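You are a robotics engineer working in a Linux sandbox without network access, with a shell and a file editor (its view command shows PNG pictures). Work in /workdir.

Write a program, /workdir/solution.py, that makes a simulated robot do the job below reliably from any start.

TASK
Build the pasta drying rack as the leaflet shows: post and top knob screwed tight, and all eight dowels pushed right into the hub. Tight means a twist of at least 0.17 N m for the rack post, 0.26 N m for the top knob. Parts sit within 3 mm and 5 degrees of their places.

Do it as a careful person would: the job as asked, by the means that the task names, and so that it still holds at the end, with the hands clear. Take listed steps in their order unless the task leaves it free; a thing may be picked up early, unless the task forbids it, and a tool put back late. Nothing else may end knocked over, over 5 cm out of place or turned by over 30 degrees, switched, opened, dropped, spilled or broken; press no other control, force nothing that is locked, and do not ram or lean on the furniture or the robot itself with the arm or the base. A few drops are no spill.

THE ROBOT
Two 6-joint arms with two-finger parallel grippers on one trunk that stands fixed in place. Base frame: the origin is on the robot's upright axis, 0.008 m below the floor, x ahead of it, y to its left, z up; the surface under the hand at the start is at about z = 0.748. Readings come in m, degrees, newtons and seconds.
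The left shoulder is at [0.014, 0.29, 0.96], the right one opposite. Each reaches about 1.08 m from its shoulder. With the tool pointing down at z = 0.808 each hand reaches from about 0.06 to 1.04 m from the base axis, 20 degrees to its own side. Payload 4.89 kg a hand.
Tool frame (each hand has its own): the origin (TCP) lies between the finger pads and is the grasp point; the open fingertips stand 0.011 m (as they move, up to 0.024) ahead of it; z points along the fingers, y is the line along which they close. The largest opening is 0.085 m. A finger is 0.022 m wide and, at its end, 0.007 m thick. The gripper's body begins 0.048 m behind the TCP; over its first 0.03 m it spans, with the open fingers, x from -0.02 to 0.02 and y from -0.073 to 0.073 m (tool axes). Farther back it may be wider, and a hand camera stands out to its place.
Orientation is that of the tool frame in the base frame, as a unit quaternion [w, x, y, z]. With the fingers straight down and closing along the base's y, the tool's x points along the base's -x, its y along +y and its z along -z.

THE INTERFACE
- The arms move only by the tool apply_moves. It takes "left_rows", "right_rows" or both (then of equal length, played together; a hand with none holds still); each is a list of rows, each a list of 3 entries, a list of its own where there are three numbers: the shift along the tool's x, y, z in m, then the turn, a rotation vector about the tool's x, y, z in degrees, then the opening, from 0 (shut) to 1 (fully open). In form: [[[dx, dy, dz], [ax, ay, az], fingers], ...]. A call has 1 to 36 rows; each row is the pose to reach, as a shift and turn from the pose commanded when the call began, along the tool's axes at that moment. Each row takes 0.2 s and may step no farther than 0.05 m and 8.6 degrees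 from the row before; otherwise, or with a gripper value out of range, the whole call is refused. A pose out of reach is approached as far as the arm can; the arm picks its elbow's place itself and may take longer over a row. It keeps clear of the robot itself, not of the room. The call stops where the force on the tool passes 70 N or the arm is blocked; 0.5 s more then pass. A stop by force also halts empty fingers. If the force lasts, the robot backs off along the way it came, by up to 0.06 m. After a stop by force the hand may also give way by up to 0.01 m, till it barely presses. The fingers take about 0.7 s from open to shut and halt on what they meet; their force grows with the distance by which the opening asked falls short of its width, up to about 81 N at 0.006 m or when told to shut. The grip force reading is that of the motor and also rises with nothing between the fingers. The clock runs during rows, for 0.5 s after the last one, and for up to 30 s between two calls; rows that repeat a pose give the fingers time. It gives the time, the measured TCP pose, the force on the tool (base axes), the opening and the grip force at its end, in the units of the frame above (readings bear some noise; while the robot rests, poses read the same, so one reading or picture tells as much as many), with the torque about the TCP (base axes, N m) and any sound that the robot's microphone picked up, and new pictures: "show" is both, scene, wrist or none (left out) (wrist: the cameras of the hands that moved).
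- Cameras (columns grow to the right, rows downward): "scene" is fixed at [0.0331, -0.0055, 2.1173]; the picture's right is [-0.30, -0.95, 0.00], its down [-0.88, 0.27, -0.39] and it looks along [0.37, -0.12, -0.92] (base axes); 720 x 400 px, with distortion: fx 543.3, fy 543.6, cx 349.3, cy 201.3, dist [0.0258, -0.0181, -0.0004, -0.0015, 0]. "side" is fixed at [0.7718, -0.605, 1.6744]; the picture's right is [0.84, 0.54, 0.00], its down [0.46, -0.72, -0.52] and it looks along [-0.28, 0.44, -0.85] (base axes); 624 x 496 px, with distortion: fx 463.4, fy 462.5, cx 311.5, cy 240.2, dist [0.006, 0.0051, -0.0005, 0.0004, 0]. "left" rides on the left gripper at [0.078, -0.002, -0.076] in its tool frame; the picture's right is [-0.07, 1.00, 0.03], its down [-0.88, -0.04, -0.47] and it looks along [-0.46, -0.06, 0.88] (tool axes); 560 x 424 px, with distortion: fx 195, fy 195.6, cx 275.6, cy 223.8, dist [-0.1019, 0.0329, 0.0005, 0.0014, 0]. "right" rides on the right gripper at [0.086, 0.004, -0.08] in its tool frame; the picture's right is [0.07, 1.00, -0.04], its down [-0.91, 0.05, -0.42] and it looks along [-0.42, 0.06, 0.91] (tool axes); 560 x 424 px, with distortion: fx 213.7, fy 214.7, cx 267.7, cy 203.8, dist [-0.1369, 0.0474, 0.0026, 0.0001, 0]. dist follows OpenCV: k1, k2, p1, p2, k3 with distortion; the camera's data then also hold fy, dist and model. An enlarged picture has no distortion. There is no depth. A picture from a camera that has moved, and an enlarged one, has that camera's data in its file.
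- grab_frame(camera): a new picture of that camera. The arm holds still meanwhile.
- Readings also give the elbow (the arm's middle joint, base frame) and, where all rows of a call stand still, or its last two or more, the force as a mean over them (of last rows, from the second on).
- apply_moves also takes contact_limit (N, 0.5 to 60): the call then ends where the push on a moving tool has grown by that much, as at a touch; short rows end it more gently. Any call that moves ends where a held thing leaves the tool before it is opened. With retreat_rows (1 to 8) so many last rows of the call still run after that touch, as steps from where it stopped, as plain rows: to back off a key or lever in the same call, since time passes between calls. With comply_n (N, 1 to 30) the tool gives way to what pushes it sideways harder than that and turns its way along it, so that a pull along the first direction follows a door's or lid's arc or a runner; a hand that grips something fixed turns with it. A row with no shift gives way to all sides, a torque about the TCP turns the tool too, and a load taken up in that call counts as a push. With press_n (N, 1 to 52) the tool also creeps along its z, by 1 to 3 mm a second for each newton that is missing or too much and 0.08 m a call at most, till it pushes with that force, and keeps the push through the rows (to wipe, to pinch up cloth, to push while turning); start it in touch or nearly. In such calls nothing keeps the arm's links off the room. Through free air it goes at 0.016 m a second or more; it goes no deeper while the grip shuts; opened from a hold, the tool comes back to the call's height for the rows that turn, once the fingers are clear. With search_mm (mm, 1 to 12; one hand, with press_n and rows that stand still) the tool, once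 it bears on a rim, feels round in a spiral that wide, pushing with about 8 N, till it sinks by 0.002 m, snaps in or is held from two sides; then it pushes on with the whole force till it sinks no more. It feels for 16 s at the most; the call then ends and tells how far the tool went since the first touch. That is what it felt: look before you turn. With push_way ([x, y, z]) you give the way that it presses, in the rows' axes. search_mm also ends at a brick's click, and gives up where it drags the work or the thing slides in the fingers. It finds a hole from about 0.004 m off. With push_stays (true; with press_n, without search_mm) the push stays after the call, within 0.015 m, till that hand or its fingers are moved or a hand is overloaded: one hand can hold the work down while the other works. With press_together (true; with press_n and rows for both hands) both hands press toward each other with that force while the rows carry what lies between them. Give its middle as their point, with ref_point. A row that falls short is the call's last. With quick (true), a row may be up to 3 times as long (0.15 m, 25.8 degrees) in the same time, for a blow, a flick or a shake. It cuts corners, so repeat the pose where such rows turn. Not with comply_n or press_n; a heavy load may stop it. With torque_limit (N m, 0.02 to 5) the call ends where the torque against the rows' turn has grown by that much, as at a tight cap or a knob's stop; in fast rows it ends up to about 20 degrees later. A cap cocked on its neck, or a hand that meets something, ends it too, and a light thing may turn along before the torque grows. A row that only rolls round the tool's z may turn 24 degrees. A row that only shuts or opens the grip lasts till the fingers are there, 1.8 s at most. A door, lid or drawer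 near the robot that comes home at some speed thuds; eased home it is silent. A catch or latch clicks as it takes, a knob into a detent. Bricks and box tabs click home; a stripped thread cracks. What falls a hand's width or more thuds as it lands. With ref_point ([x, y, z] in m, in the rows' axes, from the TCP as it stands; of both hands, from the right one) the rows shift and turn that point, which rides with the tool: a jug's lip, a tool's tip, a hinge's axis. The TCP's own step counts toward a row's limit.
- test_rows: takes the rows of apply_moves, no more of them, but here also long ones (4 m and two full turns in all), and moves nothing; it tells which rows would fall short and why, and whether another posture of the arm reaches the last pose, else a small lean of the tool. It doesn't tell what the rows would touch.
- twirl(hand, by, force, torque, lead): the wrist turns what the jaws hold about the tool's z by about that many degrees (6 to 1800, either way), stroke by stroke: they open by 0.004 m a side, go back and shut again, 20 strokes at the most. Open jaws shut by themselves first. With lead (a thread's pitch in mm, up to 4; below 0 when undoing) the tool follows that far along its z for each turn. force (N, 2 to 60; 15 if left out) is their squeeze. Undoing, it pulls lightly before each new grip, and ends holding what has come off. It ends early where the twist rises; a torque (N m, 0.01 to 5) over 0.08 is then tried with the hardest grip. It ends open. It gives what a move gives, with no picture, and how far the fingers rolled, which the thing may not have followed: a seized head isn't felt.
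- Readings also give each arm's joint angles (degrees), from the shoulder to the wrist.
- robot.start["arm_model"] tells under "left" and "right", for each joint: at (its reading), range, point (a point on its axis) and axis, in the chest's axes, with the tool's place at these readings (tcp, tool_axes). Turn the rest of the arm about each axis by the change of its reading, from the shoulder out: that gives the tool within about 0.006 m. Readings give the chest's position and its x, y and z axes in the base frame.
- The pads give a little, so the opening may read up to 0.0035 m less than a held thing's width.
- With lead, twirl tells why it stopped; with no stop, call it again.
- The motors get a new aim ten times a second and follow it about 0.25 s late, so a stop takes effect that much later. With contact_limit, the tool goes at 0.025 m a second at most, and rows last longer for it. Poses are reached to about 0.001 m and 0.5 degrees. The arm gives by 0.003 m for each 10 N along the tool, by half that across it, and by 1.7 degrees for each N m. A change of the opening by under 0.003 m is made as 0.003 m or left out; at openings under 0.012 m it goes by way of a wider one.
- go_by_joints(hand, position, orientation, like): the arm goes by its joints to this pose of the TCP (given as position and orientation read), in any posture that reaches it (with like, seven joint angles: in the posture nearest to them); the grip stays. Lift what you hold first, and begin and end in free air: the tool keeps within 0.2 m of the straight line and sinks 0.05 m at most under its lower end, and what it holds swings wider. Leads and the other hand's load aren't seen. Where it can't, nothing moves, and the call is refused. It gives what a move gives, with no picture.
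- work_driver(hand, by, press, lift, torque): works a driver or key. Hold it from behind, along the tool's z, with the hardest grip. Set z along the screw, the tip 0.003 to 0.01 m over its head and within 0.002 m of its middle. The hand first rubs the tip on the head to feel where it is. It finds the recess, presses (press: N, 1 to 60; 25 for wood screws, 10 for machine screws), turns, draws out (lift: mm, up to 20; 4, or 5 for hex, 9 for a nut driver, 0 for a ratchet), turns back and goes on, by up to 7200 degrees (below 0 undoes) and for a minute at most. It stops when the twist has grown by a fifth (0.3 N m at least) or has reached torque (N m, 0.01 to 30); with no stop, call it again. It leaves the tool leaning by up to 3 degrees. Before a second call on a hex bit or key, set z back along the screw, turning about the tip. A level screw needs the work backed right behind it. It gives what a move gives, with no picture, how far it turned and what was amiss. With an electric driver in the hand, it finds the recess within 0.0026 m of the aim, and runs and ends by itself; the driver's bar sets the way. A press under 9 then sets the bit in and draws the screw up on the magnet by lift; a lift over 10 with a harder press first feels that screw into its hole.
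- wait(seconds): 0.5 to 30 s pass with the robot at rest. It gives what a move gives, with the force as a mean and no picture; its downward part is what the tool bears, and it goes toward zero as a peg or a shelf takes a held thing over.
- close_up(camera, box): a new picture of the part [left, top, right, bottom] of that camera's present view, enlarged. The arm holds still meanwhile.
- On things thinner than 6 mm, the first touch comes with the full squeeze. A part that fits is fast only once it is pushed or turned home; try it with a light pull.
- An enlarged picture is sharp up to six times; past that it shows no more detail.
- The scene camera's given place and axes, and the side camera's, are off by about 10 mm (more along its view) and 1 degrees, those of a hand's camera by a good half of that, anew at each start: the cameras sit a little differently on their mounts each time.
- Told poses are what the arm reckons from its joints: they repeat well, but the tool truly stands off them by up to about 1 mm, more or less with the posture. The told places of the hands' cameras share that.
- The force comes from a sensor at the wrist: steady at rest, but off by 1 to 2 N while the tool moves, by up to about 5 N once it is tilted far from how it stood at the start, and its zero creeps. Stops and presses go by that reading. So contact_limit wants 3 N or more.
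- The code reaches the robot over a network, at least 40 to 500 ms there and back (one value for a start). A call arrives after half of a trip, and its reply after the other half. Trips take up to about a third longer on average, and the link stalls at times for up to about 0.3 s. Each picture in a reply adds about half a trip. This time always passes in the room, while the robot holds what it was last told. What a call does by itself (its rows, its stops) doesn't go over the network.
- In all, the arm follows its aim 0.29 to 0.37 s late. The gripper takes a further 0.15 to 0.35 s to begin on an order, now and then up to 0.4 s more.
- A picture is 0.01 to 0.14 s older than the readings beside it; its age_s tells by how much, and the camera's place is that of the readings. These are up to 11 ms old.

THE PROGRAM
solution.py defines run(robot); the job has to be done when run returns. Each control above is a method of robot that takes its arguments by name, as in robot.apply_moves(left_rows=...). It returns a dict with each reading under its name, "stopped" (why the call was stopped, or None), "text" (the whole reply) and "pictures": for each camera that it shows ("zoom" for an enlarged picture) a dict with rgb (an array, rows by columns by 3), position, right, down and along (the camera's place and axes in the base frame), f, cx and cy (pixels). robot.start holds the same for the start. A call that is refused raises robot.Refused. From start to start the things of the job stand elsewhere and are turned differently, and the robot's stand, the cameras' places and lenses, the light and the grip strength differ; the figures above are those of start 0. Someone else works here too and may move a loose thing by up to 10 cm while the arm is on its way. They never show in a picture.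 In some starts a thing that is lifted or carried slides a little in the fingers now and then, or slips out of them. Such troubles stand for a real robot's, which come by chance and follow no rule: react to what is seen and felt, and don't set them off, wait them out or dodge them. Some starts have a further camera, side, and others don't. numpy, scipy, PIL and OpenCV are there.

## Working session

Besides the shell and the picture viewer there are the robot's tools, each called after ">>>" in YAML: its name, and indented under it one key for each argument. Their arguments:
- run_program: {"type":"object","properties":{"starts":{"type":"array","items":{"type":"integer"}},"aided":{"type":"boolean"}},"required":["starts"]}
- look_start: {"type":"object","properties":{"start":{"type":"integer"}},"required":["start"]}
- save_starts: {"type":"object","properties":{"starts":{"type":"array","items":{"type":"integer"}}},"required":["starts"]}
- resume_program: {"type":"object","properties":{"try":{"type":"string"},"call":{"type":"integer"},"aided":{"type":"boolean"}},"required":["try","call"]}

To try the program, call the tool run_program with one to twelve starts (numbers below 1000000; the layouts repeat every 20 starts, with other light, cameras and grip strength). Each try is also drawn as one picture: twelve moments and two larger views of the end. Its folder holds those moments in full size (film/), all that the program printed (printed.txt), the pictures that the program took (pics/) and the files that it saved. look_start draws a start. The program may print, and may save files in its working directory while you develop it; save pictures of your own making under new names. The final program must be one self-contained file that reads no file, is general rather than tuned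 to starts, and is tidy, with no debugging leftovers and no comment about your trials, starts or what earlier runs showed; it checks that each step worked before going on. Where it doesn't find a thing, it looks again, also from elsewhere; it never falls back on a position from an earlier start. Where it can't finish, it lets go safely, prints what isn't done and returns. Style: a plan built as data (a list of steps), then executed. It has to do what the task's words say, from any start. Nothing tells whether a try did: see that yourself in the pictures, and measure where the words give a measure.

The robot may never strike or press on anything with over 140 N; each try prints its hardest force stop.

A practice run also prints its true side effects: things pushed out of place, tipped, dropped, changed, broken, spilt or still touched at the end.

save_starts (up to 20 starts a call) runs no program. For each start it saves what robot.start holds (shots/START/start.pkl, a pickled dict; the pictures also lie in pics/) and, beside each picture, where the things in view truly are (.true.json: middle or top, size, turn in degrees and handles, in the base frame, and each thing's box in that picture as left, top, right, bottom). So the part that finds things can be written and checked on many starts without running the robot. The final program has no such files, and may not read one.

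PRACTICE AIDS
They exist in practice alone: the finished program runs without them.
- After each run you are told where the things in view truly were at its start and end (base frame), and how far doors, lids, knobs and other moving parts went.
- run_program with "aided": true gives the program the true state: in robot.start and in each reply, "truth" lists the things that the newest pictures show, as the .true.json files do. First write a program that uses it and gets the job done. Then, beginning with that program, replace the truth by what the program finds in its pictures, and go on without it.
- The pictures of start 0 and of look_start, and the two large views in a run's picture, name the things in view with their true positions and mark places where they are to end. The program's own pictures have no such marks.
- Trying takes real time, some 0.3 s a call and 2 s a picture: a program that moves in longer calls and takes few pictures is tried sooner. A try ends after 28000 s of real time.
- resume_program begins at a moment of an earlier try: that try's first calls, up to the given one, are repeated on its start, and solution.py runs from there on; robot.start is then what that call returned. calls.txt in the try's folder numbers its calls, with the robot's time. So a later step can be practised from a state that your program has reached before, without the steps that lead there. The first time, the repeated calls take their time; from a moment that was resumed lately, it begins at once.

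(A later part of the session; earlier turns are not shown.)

```bash
cd /workdir && cat src/75_rack.py src/80_dowels.py
```

```text
# ---------------------------------------------------------------- the growing rack

@dataclass
class Stance:
    """A hand on something that turns about the rack's axis. It may swing tool from low to high degrees."""

    hand: Hand
    tilt: float
    tool: np.ndarray
    about: np.ndarray
    low: float
    high: float
    angle: float = 0.0

    def at(self, angle):
        return turned(self.tool, UP * angle, self.about)

    def recentre(self, point):
        self.tool, self.about = shifted(self.tool, point - self.about), point

    def swing_to(self, angle, rate=22, lead=0.0, **options):
        """Swings by rate degrees a row, sinking by lead each clockwise turn. Tells whether it was stopped."""
        rate = min(rate, 22 if abs(axis_of(self.tool)[2]) > 0.9999999 else 8)
        angles = np.linspace(self.angle, angle, 2 + int(abs(angle - self.angle) / rate))[1:]
        stopped = self.hand.play([shifted(self.at(a), UP * lead * (a - self.angle) / 360) for a in angles], **options)
        if stopped:
            reached = bearing(self.hand.now[:3, 1]) - bearing(self.tool[:3, 1])
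            angle = (self.angle + angle) / 2 + wrap(reached - (self.angle + angle) / 2)
        self.recentre(self.about + UP * lead * (angle - self.angle) / 360)
        self.angle = angle
        return bool(stopped)

    def let_go_to(self, width, angle):
        hand = self.hand
        if hand.opening < width + 0.01:
            hand.grip(width + 0.014)
        if norm(rotation_vector(inverse(hand.aim) @ self.at(self.angle))) > 1e-6:
            hand.glide(self.at(self.angle))
        self.swing_to(angle)

    def regrip(self, width, angle):
        """Lets go, swings to angle and grips again. Returns the wrench on the free hand there."""
        hand = self.hand
        self.let_go_to(width, angle)
        zero = (hand.wrench() + hand.weigh()) / 2
        hand.grip(0)
        if abs(hand.width - width) > 0.004:
            raise Setback("the part to be turned is not between the fingers")
        return zero

    def twist(self, zero):
        """The torque with which the work resists a clockwise turn."""
        force, torque = self.hand.wrench() - zero
        return (torque + np.cross(place(self.hand.now) - self.about, force))[2]


class Rack(Bench):
    """Keeps track of what stands on the foot, and sets and screws parts on top of it."""

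    def __init__(self, robot):
        super().__init__(robot)
        self.hub_yaw, self.filled = 0.0, set()
        self.turned_by = {POST_KIND: 0.0, KNOB_KIND: 0.0}

    def on_axis(self, height):
        return self.base + UP * height * self.scale

    def seat_of(self, kind):
        """Where a part sits in the finished rack."""
        height = {FOOT_KIND: 0, POST_KIND: FOOT_TOP, HUB_KIND: FOOT_TOP + POST_SHOULDER,
                  KNOB_KIND: FOOT_TOP + POST_SHOULDER + HUB_HEIGHT}[kind]
        return pose(self.on_axis(height), rotation(UP * self.hub_yaw * (kind is HUB_KIND)))

    def dowel_seat(self, hub, hole, out=0.0):
        """The pose of a dowel in one of the hub's holes, drawn back by out."""
        way = heading(45 * hole)
        bottom = (way * (HUB_FACE - HOLE_DEPTH) + UP * HOLE_HEIGHT) * self.scale
        return hub @ pose(bottom + way * out, axes_along(way, UP))

    def note_fitted(self, kind):
        self.wanted[kind] -= 1
        del self.spots[kind][self.wanted[kind]:]
        self.outline_rack()

    def outline_rack(self, finished=False):
        """Tells the pilot what stands on the foot now, or what will stand there in the end."""
        balls = [np.empty((0, 4))]
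        hub = self.along(self.seat_of(HUB_KIND), HOLE_HEIGHT)
        if finished or not self.wanted[POST_KIND]:
            top = self.along(self.seat_of(KNOB_KIND), 0 if self.wanted[KNOB_KIND] else 0.025)
            balls.append(balls_along(self.on_axis(0.04), top, 0.018, 12))
        if finished or not self.wanted[HUB_KIND]:
            balls.append([[*hub, 0.038 * self.scale]])
        for hole in np.arange(0, 8, 0.5) if finished else self.filled:
            way = heading(self.hub_yaw + 45 * hole) * self.scale
            balls.append(balls_along(hub + way * 0.05, hub + way * 0.17, 0.013, 7))
        self.pilot.rack = np.vstack(balls)

    def sight_rack(self, hand, kind, hiders=(), rise=0.0):
        """Measures a fitted part with this hand's camera, and takes the rack's axis from it."""
        guess = shifted(self.seat_of(kind), UP * rise)
        points = self.extent(kind, guess)
        view = hand.close_up(points[points[:, 2] > points[:, 2].max() - 0.07])
        dowels = [(DOWEL, self.scaled(self.dowel_seat(self.seat_of(HUB_KIND), hole))) for hole in self.filled]
        lean, spins = (1.0, (0, -15, 15)) if kind is HUB_KIND else (0.05, (0,))
        guesses = [guess @ nudge([0, 0, 0, 0, 0, spin]) for spin in spins]
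        part, support = self.best_fit([view], kind, guesses, [0.005, 0.005, 0.002, lean, lean, 8], 0.012, 0.7,
                                      about=pose(self.along(guess, kind.length - 0.02)), hiders=[*hiders, *dowels])
        if support < 0.55:
            raise Setback(f"the {kind.name} is not seen where the rack should stand")
        self.base = level(self.along(part, kind.length - 0.02)) + UP * self.table
        if kind is HUB_KIND:
            self.hub_yaw = bearing(part[:3, 0])
        self.outline_rack()
        return part

    # -- setting a part out where it can be taken from

    def bother(self, hand, places):
        """For each place on the table, how hard it will be to fetch a part from there once the dowels are in."""
        self.outline_rack(finished=True)
        tools = [pose(at + UP * 0.035, leaning(hand.outward(at), 10)) for at in places]
        strains = [self.pilot.strain(hand, [tool, shifted(tool, UP * 0.15)]) for tool in tools]
        self.outline_rack()
        return strains + 2 * ramp(norm(places - self.base) - 0.17 * self.scale, 0.08, 0.02)

    def free_places(self, hand):
        """The free places that best suit the part in this hand, as (cost, place)."""
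        room = self.pilot.room
        places = room.free_places[norm(level(room.free_places - place(hand.now))) < 0.5]
        others = np.array([at for spots in self.spots.values() for at, _ in spots] + [self.base])
        costs = self.bother(hand, places) + ramp(cdist(level(places), level(others)).min(axis=1), 0.17, 0.08)
        costs += 0.3 * norm(places - hand.arm.base) + 1.5 * norm(level(places - place(hand.now)))
        costs += 0.6 * ramp(room.beyond_edges(places).max(axis=-1), -0.18, -0.07)
        return [(costs[number], places[number]) for number in np.argsort(costs)[:16]]

    def holding_over(self, load, at, yaw, tilt, height):
        """The tool pose that has a carried part's middle at this height over a place."""
        return pose(at + UP * height, leaning(yaw, tilt)) @ pose(-self.along(load.in_hand, load.kind.length / 2))

    def set_out(self, find):
        """Stands a knob or a hub upright on a free place, and looks at it again."""
        hand = self.take(find, self.grasp_by_middle(find))
        lean = np.degrees(np.arctan2(*-axis_of(hand.load.in_hand)[::2]))
        options, tilts = [], np.linspace(LEAST_TILT, MOST_TILT, 3) if find.upset else [lean]
        for (cost, at), yaw in itertools.product(self.free_places(hand), range(0, 360, 30)):
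            tools = [self.holding_over(hand.load, at, yaw, tilt, height) for height in (0.02, 0.09) for tilt in tilts]
            cost += self.pilot.strain(hand, tools)
            if cost < np.inf:
                cost += 0.005 * self.pilot.leg_cost(hand, hand.angles, hand.arm.solve(tools[-1]))
                options.append((cost + 2 * self.clutter_under(self.pilot.room.top, tools[-1], hand.width), at, yaw))
        if not options:
            raise Setback(f"there is no free place for the {find.kind.name}")
        _, at, yaw = cheapest(options)
        self.stand_up(hand, functools.partial(self.holding_over, hand.load, at, yaw), lean)
        self.spots[find.kind] = [(at, 0)]
        return self.locate(find.kind, self.hands)

    def stand_up(self, hand, holding, lean):
        """Sets down a part that would be upright with the fingers at lean, tipping it from grip to grip if need be."""
        def landing(lean):
            lands = next(lands for lands in (0, 90, -90, 180) if LEAST_TILT - 12 < wrap(lean - lands) < MOST_TILT + 12)
            return lands, np.clip(wrap(lean - lands), LEAST_TILT, MOST_TILT)

        load, (lands, tilt) = hand.load, landing(lean)
        clear = load.kind.radius + 0.02
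        self.pilot.travel(hand, holding(tilt, 0.09))
        hand.feel(holding(tilt, 0.005), 0.004)
        while lands:
            height = self.along(hand.now @ load.in_hand, load.kind.length / 2)[2] - self.table + 0.001
            far, hand.load = LEAST_TILT if lands > 0 else MOST_TILT, None
            hand.grip(load.width + 0.009)
            hand.follow([holding(step, height) for step in np.linspace(tilt, far, 14)])
            hand.grip(0)
            hand.load, (lands, tilt) = load, landing(lands + far)
            hand.move(holding(far, clear), 0.01)
            hand.follow([holding(step, clear) for step in np.linspace(far, tilt, 16)])
            hand.feel(holding(tilt, 0.005), 0.003)
        self.let_go(hand)

    # -- setting a part on top

    @staticmethod
    def upright_over(in_hand, point, yaw):
        """The tool pose, coming from yaw, that holds a part upright with its lower end at point."""
        spine = axis_of(in_hand)
        carried = pose(place(in_hand), axes_along(spine, np.cross([0, 1, 0], spine)))
        return pose(point, rotation(UP * yaw)) @ inverse(carried)

    def placing(self, kind, hand, in_hand):
        """The best way to bring a carried part over the rack, as (cost, yaw, tool pose to look from)."""
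        tip = self.on_axis(FOOT_STUD if kind is POST_KIND else FOOT_TOP + POST_LENGTH)
        options = []
        for turn in range(-90, 91, 15):
            yaw = hand.outward(tip) + turn
            over = self.upright_over(in_hand, tip + UP * 0.025, yaw)
            seated = self.upright_over(in_hand, place(self.seat_of(kind)), yaw)
            for away in (180,) if kind is POST_KIND else (-90, 90):
                look = shifted(over, heading(yaw + away) * 0.075)
                cost = self.pilot.strain(hand, [look, over, seated, shifted(seated, UP * 0.05)])
                options.append((cost + 0.002 * abs(turn - 30 * (kind is KNOB_KIND)), yaw, look))
        return cheapest(options)

    def bring(self, kind):
        """Fetches a part for the top of the rack with the hand, and in the grip, that suit it best."""
        def onward(hand, in_hand):
            cost = self.placing(kind, hand, in_hand)[0]
            if kind is KNOB_KIND and cost < np.inf:
                tool = self.upright_over(in_hand, self.on_axis(FOOT_TOP + POST_LENGTH), hand.outward(self.base))
                cost += 60 / (10 + np.ptp(self.pilot.sweep(hand, [tool], self.base)))
            return cost

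        find = self.locate(kind, self.hands)
        for _ in range(3):
            grasp = None if find.upset else self.best_grasp(find, self.hands, onward)
            if grasp and (kind.rod or grasp.cost < TOO_AWKWARD):
                return self.take(find, grasp)
            find = self.set_out(find)
        raise Setback(f"the {kind.name} cannot be taken as it lies")

    def lower_on(self, hand, under, tip, sinks):
        """Lines the carried part up with the one under it, and lowers it to rest sinks below that one's tip."""
        kind, sinks = hand.load.kind, sinks * self.scale
        for attempt in range(3):
            cost, yaw, look = self.placing(kind, hand, hand.load.in_hand)
            if cost > TOO_AWKWARD:
                raise Setback(f"the {kind.name} cannot be brought over the rack as it is held")
            if attempt:
                hand.move(look)
            else:
                self.pilot.travel(hand, look)
            carried = self.sight_load(hand)
            top = self.along(self.sight_rack(hand, under, [(kind.shape, self.scaled(carried))]), tip)
            touching = self.upright_over(hand.load.in_hand, top, yaw)
            seated = place(touching)[2] - sinks
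            hand.move(shifted(touching, UP * 0.02))
            hand.settle(shifted(touching, UP * 0.005))
            if hand.feel(shifted(touching, -UP * (sinks + 0.012))):
                if place(hand.now)[2] > seated + 0.003:
                    hand.play([hand.aim] * 2, press_n=9, search_mm=4, push_way=(-hand.aim[2, :3]).tolist())
                    hand.aim = hand.now
                if -0.005 < place(hand.now)[2] - seated < 0.003 or kind is not HUB_KIND and hand.holds_fast(UP, 0.003):
                    return
            hand.move(shifted(hand.aim, UP * (place(touching)[2] + 0.025 - place(hand.aim)[2])), 0.005)
        raise Setback(f"the {kind.name} does not go onto the {under.name}")

    # -- turning things about the rack's axis

    def take_stance(self, stance, kind, rise=0.0):
        """Comes down with open fingers round a fitted part, after a look at it."""
        hand, expected = stance.hand, self.along(self.seat_of(kind), kind.length - 0.02) + UP * rise
        hand.opening = FULL_OPENING
        self.pilot.travel(hand, shifted(stance.tool, UP * kind.headroom))
        part = self.sight_rack(hand, kind, rise=rise)
        stance.recentre(stance.about + self.along(part, kind.length - 0.02) - expected)
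        hand.opening = kind.waist * self.scale + 0.016
        hand.settle(stance.tool, 0.012)

    def turning_stance(self, kind, holding):
        """The stance that turns a part in the fewest strokes. holding(yaw, tilt) gives the tool pose on the part."""
        options = []
        for hand, tilt in itertools.product(self.hands, TOP_TILTS):
            tool = holding(hand.outward(self.base), tilt)
            if self.pilot.strain(hand, [tool, shifted(tool, UP * kind.headroom)]) < np.inf:
                about = level(self.base) + UP * place(tool)[2]
                stance = Stance(hand, tilt, tool, about, *self.pilot.sweep(hand, [tool], about))
                stroke = min(stance.high - stance.low, 300) * (2 if tilt == 0 else 1)
                if stroke >= 40:
                    options.append((3 * tilt + 100 * norm(place(hand.now) - about) - stroke, stance))
        if not options:
            raise Setback(f"neither hand can turn the {kind.name}")
        return cheapest(options)[1]

    def screw_down(self, stance, thread):
        """Turns clockwise until the thread resists: in whole strokes at first, in short steps near its end."""
        kind, width = thread.kind, thread.kind.waist * self.scale
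        zero, give_up = None, max(self.turned_by[kind], thread.free_turn) + 1300
        while self.turned_by[kind] < give_up:
            if zero is None or stance.angle <= stance.low:
                zero = stance.regrip(width, stance.high)
            turn = min(max(thread.free_turn - self.turned_by[kind], 20), stance.angle - stance.low)
< truncated lines 283-365 >
...er: Hand
    way: np.ndarray
    offset: np.ndarray = None


@dataclass
class Push:
    """What was felt in a push: how far it went, the force at which the dowel slid, and whether it hit bottom."""

    gone: float = 0.0
    sliding: float = 0.0
    home: bool = False


class Doweller(Rack):
    """Pushes dowels into the hub with both hands."""

    def __init__(self, robot):
        super().__init__(robot)
        self.team = None
        self.started = None
        self.friction = 0.0

    def choose_dowel(self):
        """The pusher and the spot to take the next dowel from. Those that the rack will overhang come first."""
        options = []
        for (number, (point, yaw)), hand in itertools.product(enumerate(self.spots[DOWEL_KIND]), self.hands):
            find = Find(DOWEL_KIND, self.lying_poses(DOWEL_KIND, point + UP, point, yaw, DOWEL_KIND.lies)[0])
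            cost = 0.1 * self.best_grasp(find, [hand], lambda *_: 0).cost + 10 * norm(point - self.base)
            cost += 8 * ramp(hand.flank * (self.base[1] - point[1]), 0, 0.15)
            options.append((cost + 3 * bool(self.team and self.team.pusher is not hand), hand, number))
        if not options or cheapest(options)[0] == np.inf:
            raise Setback("no loose dowel is in view and in reach")
        return cheapest(options)[1:]

    def facing_seat(self, way, out):
        """The pose of a dowel that is pushed into the hub along way, drawn back by out."""
        return self.dowel_seat(pose(place(self.seat_of(HUB_KIND)), rotation(UP * bearing(-way))), 0, out)

    def plan_team(self, pusher):
        """Finds a way to push such that the other hand can hold the collar with its fingers in line with it."""
        holder, hub = self.rig.other(pusher), self.seat_of(HUB_KIND)
        options = []
        for turn, side, tilt in itertools.product(range(-70, 71, 10), (-90, 90), TOP_TILTS):
            yaw = pusher.outward(self.base) + turn
            hold = self.hold_on(HUB_KIND, hub, yaw + side, tilt)
            cost = self.pilot.strain(holder, [hold, shifted(hold, UP * HUB_KIND.headroom)])
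            if cost < np.inf:
                near, far = (self.hold_on(DOWEL_KIND, self.facing_seat(heading(yaw), out), 0, DOWEL_KIND.tilts[0])
                             for out in (0, 0.05))
                cost += self.pilot.strain(pusher, [near, far, shifted(far, UP * 0.05)], holder.arm.solve(hold))
                cost += 0.008 * tilt + 0.001 * abs(turn) + 0.002 * abs(wrap(yaw + side - holder.outward(self.base)))
                options.append((cost, yaw, hold, tilt))
        teams = []
        for cost, yaw, hold, tilt in sorted(options, key=lambda option: option[0])[:12]:
            stance = Stance(holder, tilt, hold, place(hub), *self.pilot.sweep(holder, [hold], self.base))
            if cost < TOO_AWKWARD and stance.high - stance.low >= 30:
                teams.append((cost + 30 / min(stance.high - stance.low, 120), Team(stance, pusher, heading(yaw))))
        if not teams:
            raise Setback("the hands cannot both reach the hub")
        return cheapest(teams)[1]

    def form_team(self, pusher):
        """Puts the other hand on the hub's collar, and lets both cameras agree on where the hub is."""
        if self.team and self.team.pusher is pusher:
            return
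        self.release_hub()
        team = self.plan_team(pusher)
        holder = team.holder.hand
        self.rest(pusher)
        self.take_stance(team.holder, HUB_KIND)
        holder.grip(0)
        if abs(holder.width - HUB_KIND.waist * self.scale) > 0.004:
            raise Setback("the fingers did not close on the hub")
        pusher.opening = FULL_OPENING
        tool = self.hold_on(DOWEL_KIND, self.facing_seat(team.way, 0.035), 0, DOWEL_KIND.tilts[0])
        self.pilot.travel(pusher, shifted(tool, UP * 0.045))
        seen = self.sight_rack(pusher, HUB_KIND, gripper_hiders(holder.now, holder.width))
        team.offset = self.along(seen, HOLE_HEIGHT) - self.along(self.sight_rack(holder, HUB_KIND), HOLE_HEIGHT)
        if norm(team.offset) > 0.005:
            raise Setback("the two cameras disagree about the hub")
        self.team = team

    def release_hub(self):
        if self.team:
            team, self.team = self.team, None
            self.let_go(team.holder.hand, HUB_KIND.headroom)

    def present(self, holes):
        """Turns the hub until the nearest of these holes faces the pusher. Returns that hole."""
        stance = self.team.holder

        def missing(hole):
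            return wrap(bearing(-self.team.way) - self.hub_yaw - 45 * hole)

        def within_sweep(angle):
            return np.clip(angle, stance.low, stance.high)

        def carry_to(angle):
            before = stance.angle
            stopped = abs(angle - before) > 0.3 and stance.swing_to(angle, 8, torque_limit=0.6)
            self.hub_yaw += stance.angle - before
            if stopped:
                raise Setback("the hub does not turn freely")

        self.rest(self.team.pusher)
        hole = min(holes, key=lambda hole: abs(missing(hole)))
        for _ in range(10):
            if abs(stance.angle + missing(hole)) > 5:
                carry_to(within_sweep(stance.angle + missing(hole) + within_sweep(-missing(hole))))
                stance.regrip(HUB_KIND.waist * self.scale, within_sweep(-missing(hole)))
                continue
            carry_to(stance.angle + missing(hole))
            self.sight_rack(stance.hand, HUB_KIND)
            if abs(missing(hole)) < 2:
                return hole
        raise Setback("the hub does not follow the fingers")

    @staticmethod
    def carrying_to(seat, in_hand):
        """The tool pose that holds a dowel at seat."""
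        return seat @ inverse(pose(place(in_hand), axes_along(axis_of(in_hand), -UP)))

    def pushing_strain(self, hand, in_hand):
        tools = [self.carrying_to(self.facing_seat(self.team.way, out), in_hand) for out in (0, 0.06)]
        return self.pilot.strain(hand, tools + [shifted(tools[1], UP * 0.04)], self.team.holder.hand.angles)

    def sight_dowel(self, hub, at):
        """The pose of the carried dowel, which should be at the given pose, as both hands' cameras see it."""
        holder, offset = self.team.holder.hand, self.team.offset
        witness = holder.close_up([self.along(at, -0.015) - offset, self.along(at, 0.08) - offset])
        witness.told = shifted(witness.told, offset)
        return self.sight_load(self.team.pusher, [witness], [(HUB, self.scaled(hub))])

    def line_up(self, hub, hole):
        """Brings the carried dowel in line with a hole, a little way off."""
        hand = self.team.pusher
        ready = self.dowel_seat(hub, hole, HOLE_DEPTH * self.scale + 0.02)
        for _ in range(4):
            if self.pushing_strain(hand, hand.load.in_hand) > TOO_AWKWARD:
                break
            hand.move(self.carrying_to(ready, hand.load.in_hand), 0.015)
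            error = inverse(ready) @ self.sight_dowel(hub, ready)
            if norm(place(error)) < 0.003 and norm(axis_of(error)[:2]) < 0.03:
                return
        raise Setback("the dowel cannot be lined up with its hole")

    def push(self, way, travel, entry=0.0, sliding=0.0):
        """Pushes along way until the dowel stalls after about travel, while the holder keeps the hub where it is.

        It gives up if the dowel sticks before it has gone as far as entry. One that sticks later is wiggled.
        """
        hands = hand, holder = self.team.pusher, self.team.holder.hand
        zero = hand.weigh()[0]
        most = min(MOST_PUSH, 2 * holder.read("gripper_force") - 6)
        hub = self.along(self.seat_of(HUB_KIND), HOLE_HEIGHT)
        aims, starts = (hand.aim, holder.aim), (hand.now, holder.now)
        bending = np.cross(hub - place(hand.now), way) * WRIST_GIVE
        push, brace, shift = Push(sliding=sliding), holder.aim, np.zeros(3)
        drift = force = stiff = heaves = 0.0
        while not push.home and push.gone < travel + 0.004 and heaves < 8 and (force < 16 or push.gone > entry):
            closing = 0.005 if 8 < force < 24 and push.gone > entry else 0.003 if force < most - 10 else 0.002
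            heaves += force > most
            shift = shift + way * (closing * (force < most) * (1 - 0.45 * stiff) - drift)
            brace = shifted(starts[1] @ inverse(holder.now) @ brace, -way * closing * (force < most) * 0.45 * stiff)
            goal = shifted(turned(aims[0], bending * force, place(aims[0])), shift)
            jammed = force > 30 and stiff > 0.7 and push.gone < travel - 0.003
            wiggle = [shifted(goal, rotation(way * turn) @ UP * 0.003) for turn in range(0, 361, 45) if jammed]
            if self.rig.play({hand: wiggle + [goal] * 3, holder: [brace] * 3}):
                break
            felt = hand.wrench()[0] - zero
            advance, drift = ((apply(one.now @ inverse(start), hub) - hub) @ way for one, start in zip(hands, starts))
            before, push.gone, force = push.gone, advance - drift, -felt @ way
            stiff = np.clip(1 - (push.gone - before) / closing, 0, 1) * (force > 3)
            if stiff < 0.6 and push.gone < travel - 0.001:
                push.sliding = max(push.sliding, force)
            push.home = push.gone > travel - 0.002 and stiff > 0.7 and force > min(push.sliding + 9, most - 2)
            across = felt + way * force
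            shift = shift + unit(across) * np.clip(norm(across) - 1, 0, 4) * 0.7 * ARM_GIVE
        eased = shifted(aims[0], shift + way * (push.gone - shift @ way)), aims[1]
        self.rig.play({one: line(one.aim, goal, fewest=4) for one, goal in zip(hands, eased)})
        return push

    def twist_fast(self, way):
        """Twists a loose dowel until its hole grips it, and pushes it home. Returns the twist and the push."""
        hand, twist = self.team.pusher, 0
        for turn in (0, 28, -56):
            twist += turn
            hand.glide(turned(hand.aim, way * turn, place(hand.aim @ hand.load.in_hand)), 0.004)
            if hand.holds_fast(-way, 0.002):
                return twist, self.push(way, 0, sliding=10)
        hand.glide(turned(hand.aim, -way * twist, place(hand.aim @ hand.load.in_hand)), 0.004)
        self.withdraw(way, HOLE_DEPTH + 0.015)
        raise Setback("the hole does not grip the dowel")

    def withdraw(self, way, distance):
        hand = self.team.pusher
        hand.glide(shifted(hand.aim, -way * distance), 0.004)
        self.started, hand.load.engaged = None, False

    def insert_dowel(self):
        """Fetches a dowel and pushes it into the next hole, as far as the grip on it allows."""
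        hand, spot = self.choose_dowel()
        self.form_team(hand)
        free = [hole for hole in range(8) if hole not in self.filled]
        crosswise = [hole for hole in free if all((hole - other) % 2 == 0 for other in self.filled)]
        hole = self.present(crosswise or free)
        find = self.locate(DOWEL_KIND, [hand], spot)
        load = self.take(find, self.best_grasp(find, [hand], self.pushing_strain)).load
        depth = HOLE_DEPTH * self.scale
        outside = self.dowel_seat(self.seat_of(HUB_KIND), hole, depth + 0.04)
        self.pilot.travel(hand, shifted(self.carrying_to(outside, load.in_hand), UP * 0.04))
        for up, aside in ((0, 0), (0.001, 0), (-0.001, 0), (0, 0.001), (0, -0.001)):
            hub = shifted(self.sight_rack(self.team.holder.hand, HUB_KIND), self.team.offset)
            self.line_up(hub, hole)
            seat = self.dowel_seat(hub, hole)
            mouth = seat @ nudge([up, aside, depth + 0.004, 0, DOWEL_DROOP, 0])
            hand.settle(self.carrying_to(mouth, load.in_hand), 0.008)
            travel = place(inverse(seat) @ hand.now @ load.in_hand)[2]
            self.started, load.engaged, way = hole, True, -axis_of(seat)
            push = self.push(way, travel, travel - depth + 0.0045)
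            proud = place(inverse(seat) @ self.sight_dowel(hub, seat))[2]
            if proud < depth - 0.0045:
                self.leave_dowel(way, push, proud)
                return
            self.withdraw(way, 0.015)
        raise Setback("the dowel does not find its hole")

    def leave_dowel(self, way, push, proud):
        """Lets go of a dowel that is in its hole, proud short of the bottom."""
        hand, twist = self.team.pusher, 0
        if push.sliding < LOOSE and proud < 0.003:
            twist, push = self.twist_fast(way)
        self.friction = push.sliding if proud < 0.003 else 0.0
        self.filled.add(self.started)
        if push.home and proud < 0.002:
            self.finish_dowel()
        tip, hand.load = place(hand.aim @ hand.load.in_hand), None
        hand.grip(hand.width + 0.02)
        if twist:
            hand.glide(turned(hand.aim, -way * twist, tip))
        self.draw_back(hand, 0.05)

    def press_dowel(self):
        """Pushes the dowel that was started, on its outer end, with shut fingers."""
        hole = self.started
        self.filled.add(hole)
        self.outline_rack()
        self.form_team(self.team.pusher if self.team else self.hands[0])
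        hand, holder = self.team.pusher, self.team.holder.hand
        if heading(self.hub_yaw + 45 * hole) @ self.team.way > -0.997:
            self.present([hole])
        hub = self.sight_rack(holder, HUB_KIND)
        guess = self.dowel_seat(hub, hole, 0.006)
        view = holder.close_up(self.extent(DOWEL_KIND, guess), 24)
        hiders = [(HUB, self.scaled(hub)), *gripper_hiders(hand.now, hand.width)]
        dowel, support = self.best_fit([view], DOWEL_KIND, [guess], [0.001, 0.001, 0.004, 2, 2, 0.01], 0.008,
                                       about=guess, hiders=hiders)
        if support < 0.5:
            self.started = None
            self.filled.remove(hole)
            raise Setback("the dowel did not stay in its hole")
        way, gap = -axis_of(dowel), HOLE_DEPTH * self.scale + 0.002
        end = place(self.dowel_seat(hub, hole)) - way * (DOWEL_LENGTH * self.scale + gap) + self.team.offset
        options = []
        for tilt, below in ((0, 0.008), (12, 0.002), (25, 0.002)):
            tool = pose(end - UP * below, leaning(bearing(way), tilt)) @ pose([0.011, 0, -fingertip_reach(0)])
            cost = self.pilot.strain(hand, [tool, shifted(tool, UP * 0.05)], holder.angles)
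            options.append((cost + 0.03 * tilt, tool))
        tool = cheapest(options)[1]
        hand.opening = 0
        self.pilot.travel(hand, shifted(tool, UP * 0.05))
        hand.settle(tool, 0.01)
        push = self.push(way, gap + (place(tool) - place(hand.now)) @ way, sliding=self.friction)
        hand.move(shifted(hand.aim, -way * 0.015))
        self.draw_back(hand, 0.05)
        if not push.home:
            raise Setback("the dowel does not go home")
        self.finish_dowel()

    def finish_dowel(self):
        self.started = None
        self.note_fitted(DOWEL_KIND)
```

```bash
cd /workdir && sed -n 280,353p src/75_rack.py; sed -n 1,14p src/80_dowels.py; cat src/90_plan.py
```

```text
            if zero is None or stance.angle <= stance.low:
                zero = stance.regrip(width, stance.high)
            turn = min(max(thread.free_turn - self.turned_by[kind], 20), stance.angle - stance.low)
            if stance.swing_to(stance.angle - turn, lead=THREAD_PITCH * self.scale):
                raise Setback(f"the hand was stopped while turning the {kind.name}")
            self.turned_by[kind] += turn
            if stance.twist(zero) > SNUG:
                stance.hand.weigh()
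                if stance.twist(zero) > 0.7 * SNUG:
                    return
        raise Setback(f"the {kind.name}'s thread does not come to an end")

    def tighten(self, stance, thread, press):
        """Twists in small steps, pressing down so that the foot stays put. Returns the torque that was held."""
        hand, width = stance.hand, thread.kind.waist * self.scale
        zero = stance.regrip(width, stance.angle)
        torques, yielded = [0.0, 0.0], 0.0
        while np.mean(torques[-2:]) < thread.aimed and yielded < 9 and len(torques) < 18 and stance.angle > stance.low:
            step = np.clip((thread.aimed * 1.1 - torques[-1]) * thread.windup, 1, 5)
            stance.angle -= step
            hand.follow([shifted(stance.at(stance.angle), -UP * press * ARM_GIVE)] * 3)
            torques.append(stance.twist(zero))
            yielded += max(step, 2.5) * (FOOT_GRIP < torques[-1] < max(torques[:-1]) + 0.01 * step)
        hand.glide(stance.at(stance.angle), 0.003)
        hand.grip(width + 0.014)
        return np.convolve(torques, [0.5, 0.5]).max()

    def hold_foot(self, hand):
        """Presses shut fingers on the foot, if there is room. Returns the pose to leave by, or None."""
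        options = []
        for aside, tilt, roll in itertools.product(range(-60, 61, 20), (30, 40, 48), (-160, -140, 140, 160, 180)):
            yaw = hand.outward(self.base) + aside
            tip = self.on_axis(FOOT_TOP + 0.008) - heading(yaw) * 0.062 * self.scale
            tool = pose(tip, leaning(yaw, tilt) @ rotation(UP * roll)) @ pose(-UP * fingertip_reach(0))
            poses = [tool, shifted(tool, UP * 0.02), shifted(tool, UP * 0.06 - heading(yaw) * 0.08)]
            options.append((self.pilot.strain(hand, poses, self.rig.other(hand).angles) + 0.005 * tilt, *poses))
        cost, tool, above, outside = cheapest(options)
        if cost > 4:
            return None
        hand.opening = 0
        self.pilot.travel(hand, outside)
        if not hand.feel(above, 0.005, 8) and hand.feel(shifted(tool, -UP * 0.015), 0.003):
            if place(hand.now)[2] < place(tool)[2] + 0.008:
                hand.glide(shifted(hand.aim, -UP * 22 * ARM_GIVE), 0.003)
        return outside

    def tighten_with_help(self, stance, thread):
        helper = self.rig.other(stance.hand)
        outside = self.hold_foot(helper)
        torque = self.tighten(stance, thread, 30 if outside is None else 8)
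        if outside is not None:
            helper.glide(shifted(helper.aim, UP * 0.03), 0.005)
            helper.move(outside)
            self.rest(helper)
        return torque

    def screw_tight(self, thread, holding):
        """Screws a part that stands on its thread down and tight. holding(part, yaw, tilt) gives the tool pose."""
        kind = thread.kind
        proud = max(thread.free_turn + 200 - self.turned_by[kind], 0) / 360 * THREAD_PITCH * self.scale
        stance = self.turning_stance(kind, functools.partial(holding, shifted(self.seat_of(kind), UP * proud)))
        self.rest(self.rig.other(stance.hand))
        self.take_stance(stance, kind, proud)
        torque = 0.0
        for press, margin in ((20, 1.8), (None, 1.5), (30, 1.4), (None, 1.3), (14, 1.15)):
            if torque < SNUG:
                self.screw_down(stance, thread)
            stance.let_go_to(kind.waist * self.scale, min(max(20, stance.low + 50), stance.high))
            torque = self.tighten(stance, thread, press) if press else self.tighten_with_help(stance, thread)
            if torque > margin * thread.needed:
                self.let_go(stance.hand, kind.headroom)
                return
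        raise Setback(f"the {kind.name} does not come tight")


# ---------------------------------------------------------------- the dowels

@dataclass
class Team:
    """One hand holds the hub while the other pushes dowels along way.

    offset leads from a place as the holder's camera sees it to the same place as the pusher's does.
    """

    holder: Stance
    pusher: Hand
    way: np.ndarray
    offset: np.ndarray = None

# ---------------------------------------------------------------- the steps of the leaflet

@dataclass(frozen=True)
class Thread:
    """A screwed joint: degrees that it surely turns freely, torques needed and aimed at, degrees for each N m."""

    kind: Kind
    free_turn: float
    needed: float
    aimed: float
    windup: float


POST_THREAD = Thread(POST_KIND, free_turn=1150, needed=0.17, aimed=0.42, windup=8)
KNOB_THREAD = Thread(KNOB_KIND, free_turn=1700, needed=0.26, aimed=0.65, windup=25)


class Builder(Doweller):
    """Each step checks its own result and raises Setback if it has to be tried again."""

    def survey(self):
        views = self.overview()
        self.find_foot(views)
        self.map_room(views)
        for hand in self.hands:
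            if not hand.camera.calibrated:
                views += self.calibrate(hand)
        self.map_room(views)

    def move_knob_aside(self):
        if not self.spots[KNOB_KIND]:
            raise Setback("no loose knob is in view")
        point = level(self.spots[KNOB_KIND][0][0]) + UP * self.table
        if min(self.bother(hand, point[None])[0] for hand in self.hands) > 0.9:
            self.set_out(self.locate(KNOB_KIND, self.hands))

    def set_post(self):
        hand = self.bring(POST_KIND)
        self.lower_on(hand, FOOT_KIND, FOOT_STUD, 0.0055)
        hand.load = None
        self.note_fitted(POST_KIND)
        hand.grip(hand.width + 0.03)
        hand.play(line(hand.aim, hand.aim @ pose(-UP * 0.08), 0.02))

    def screw_post(self):
        def holding(post, yaw, tilt):
            return pinch(self.along(post, POST_SHOULDER - 0.003), 0.011, yaw, tilt, POST_KIND.waist * self.scale)

        self.screw_tight(POST_THREAD, holding)

    def set_hub(self):
        hand = self.bring(HUB_KIND)
        self.lower_on(hand, POST_KIND, POST_LENGTH, POST_LENGTH - POST_SHOULDER)
        self.hub_yaw = bearing((hand.now @ hand.load.in_hand)[:3, 0])
        self.note_fitted(HUB_KIND)
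        self.let_go(hand, HUB_KIND.headroom)

    def fit_dowel(self):
        if self.started is None:
            self.insert_dowel()
        if self.started is not None:
            self.press_dowel()

    def set_knob(self):
        """Sets the knob on the post's stud, turns it, and pulls lightly to feel that the thread has caught."""
        hand = self.bring(KNOB_KIND)
        self.lower_on(hand, HUB_KIND, POST_LENGTH - POST_SHOULDER, 0.0015)
        about = place(hand.now @ hand.load.in_hand)
        stance = Stance(hand, 0, shifted(hand.aim, -UP * 0.001), about, *self.pilot.sweep(hand, [hand.aim], about))
        stance.swing_to(max(stance.low, -170), 8, THREAD_PITCH * self.scale)
        hand.glide(shifted(hand.aim, UP * 0.001))
        if not hand.holds_fast(UP, 0.003):
            raise Setback("the knob has not caught the thread")
        self.turned_by[KNOB_KIND] = -stance.angle
        self.note_fitted(KNOB_KIND)
        self.let_go(hand, KNOB_KIND.headroom)

    def screw_knob(self):
        self.screw_tight(KNOB_THREAD, functools.partial(self.hold_on, KNOB_KIND))

    def clear_hands(self):
        self.rest(*self.hands)

    def free_hands(self):
        """Lets go of the rack, and puts a part that is still carried back on the table."""
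        self.team = None
        for hand in sorted(self.hands, key=lambda hand: not hand.load):
            if hand.load and not hand.load.engaged and not hand.feel(self.raised(hand, 0.06), 0.004, 8):
                self.put_down(hand, hand.load.source)
            elif norm(place(hand.now) - place(hand.rest)) > 0.02:
                self.let_go(hand, POST_KIND.headroom)
            self.rest(hand)

    def recover(self):
        self.free_hands()
        if all(hand.camera.calibrated for hand in self.hands):
            views = self.overview()
            self.find_foot(views)
            self.outline_rack()
            self.find_parts(views)


# ---------------------------------------------------------------- the plan

PLAN = [
    ("find the parts", Builder.survey),
    ("put the top knob where the dowels will not overhang it", Builder.move_knob_aside),
    ("stand the post on the foot's stud", Builder.set_post),
    ("screw the post tight", Builder.screw_post),
    ("slide the hub onto the post", Builder.set_hub),
    *[(f"push dowel {number} into the hub", Builder.fit_dowel) for number in range(1, 9)],
    ("let go of the hub", Builder.release_hub),
    ("start the top knob on its thread", Builder.set_knob),
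    ("screw the top knob tight", Builder.screw_knob),
    ("take the hands away", Builder.clear_hands),
]
ATTEMPTS = 7


def succeeds(robot, name, *actions):
    try:
        for action in actions:
            action()
    except (Setback, robot.Refused) as trouble:
        print(f"Trying to {name}: {trouble}")
        return False
    return True


def run(robot):
    builder = Builder(robot)
    for number, (name, step) in enumerate(PLAN):
        action = functools.partial(step, builder)
        tries = [[action]] + [[builder.recover, action]] * (ATTEMPTS - 1)
        if not any(succeeds(robot, name, *actions) for actions in tries):
            any(succeeds(robot, "let go", builder.free_hands) for _ in range(3))
            print("Not done: " + "; ".join(name for name, _ in PLAN[number:]))
            return
    print("The rack is built.")
```

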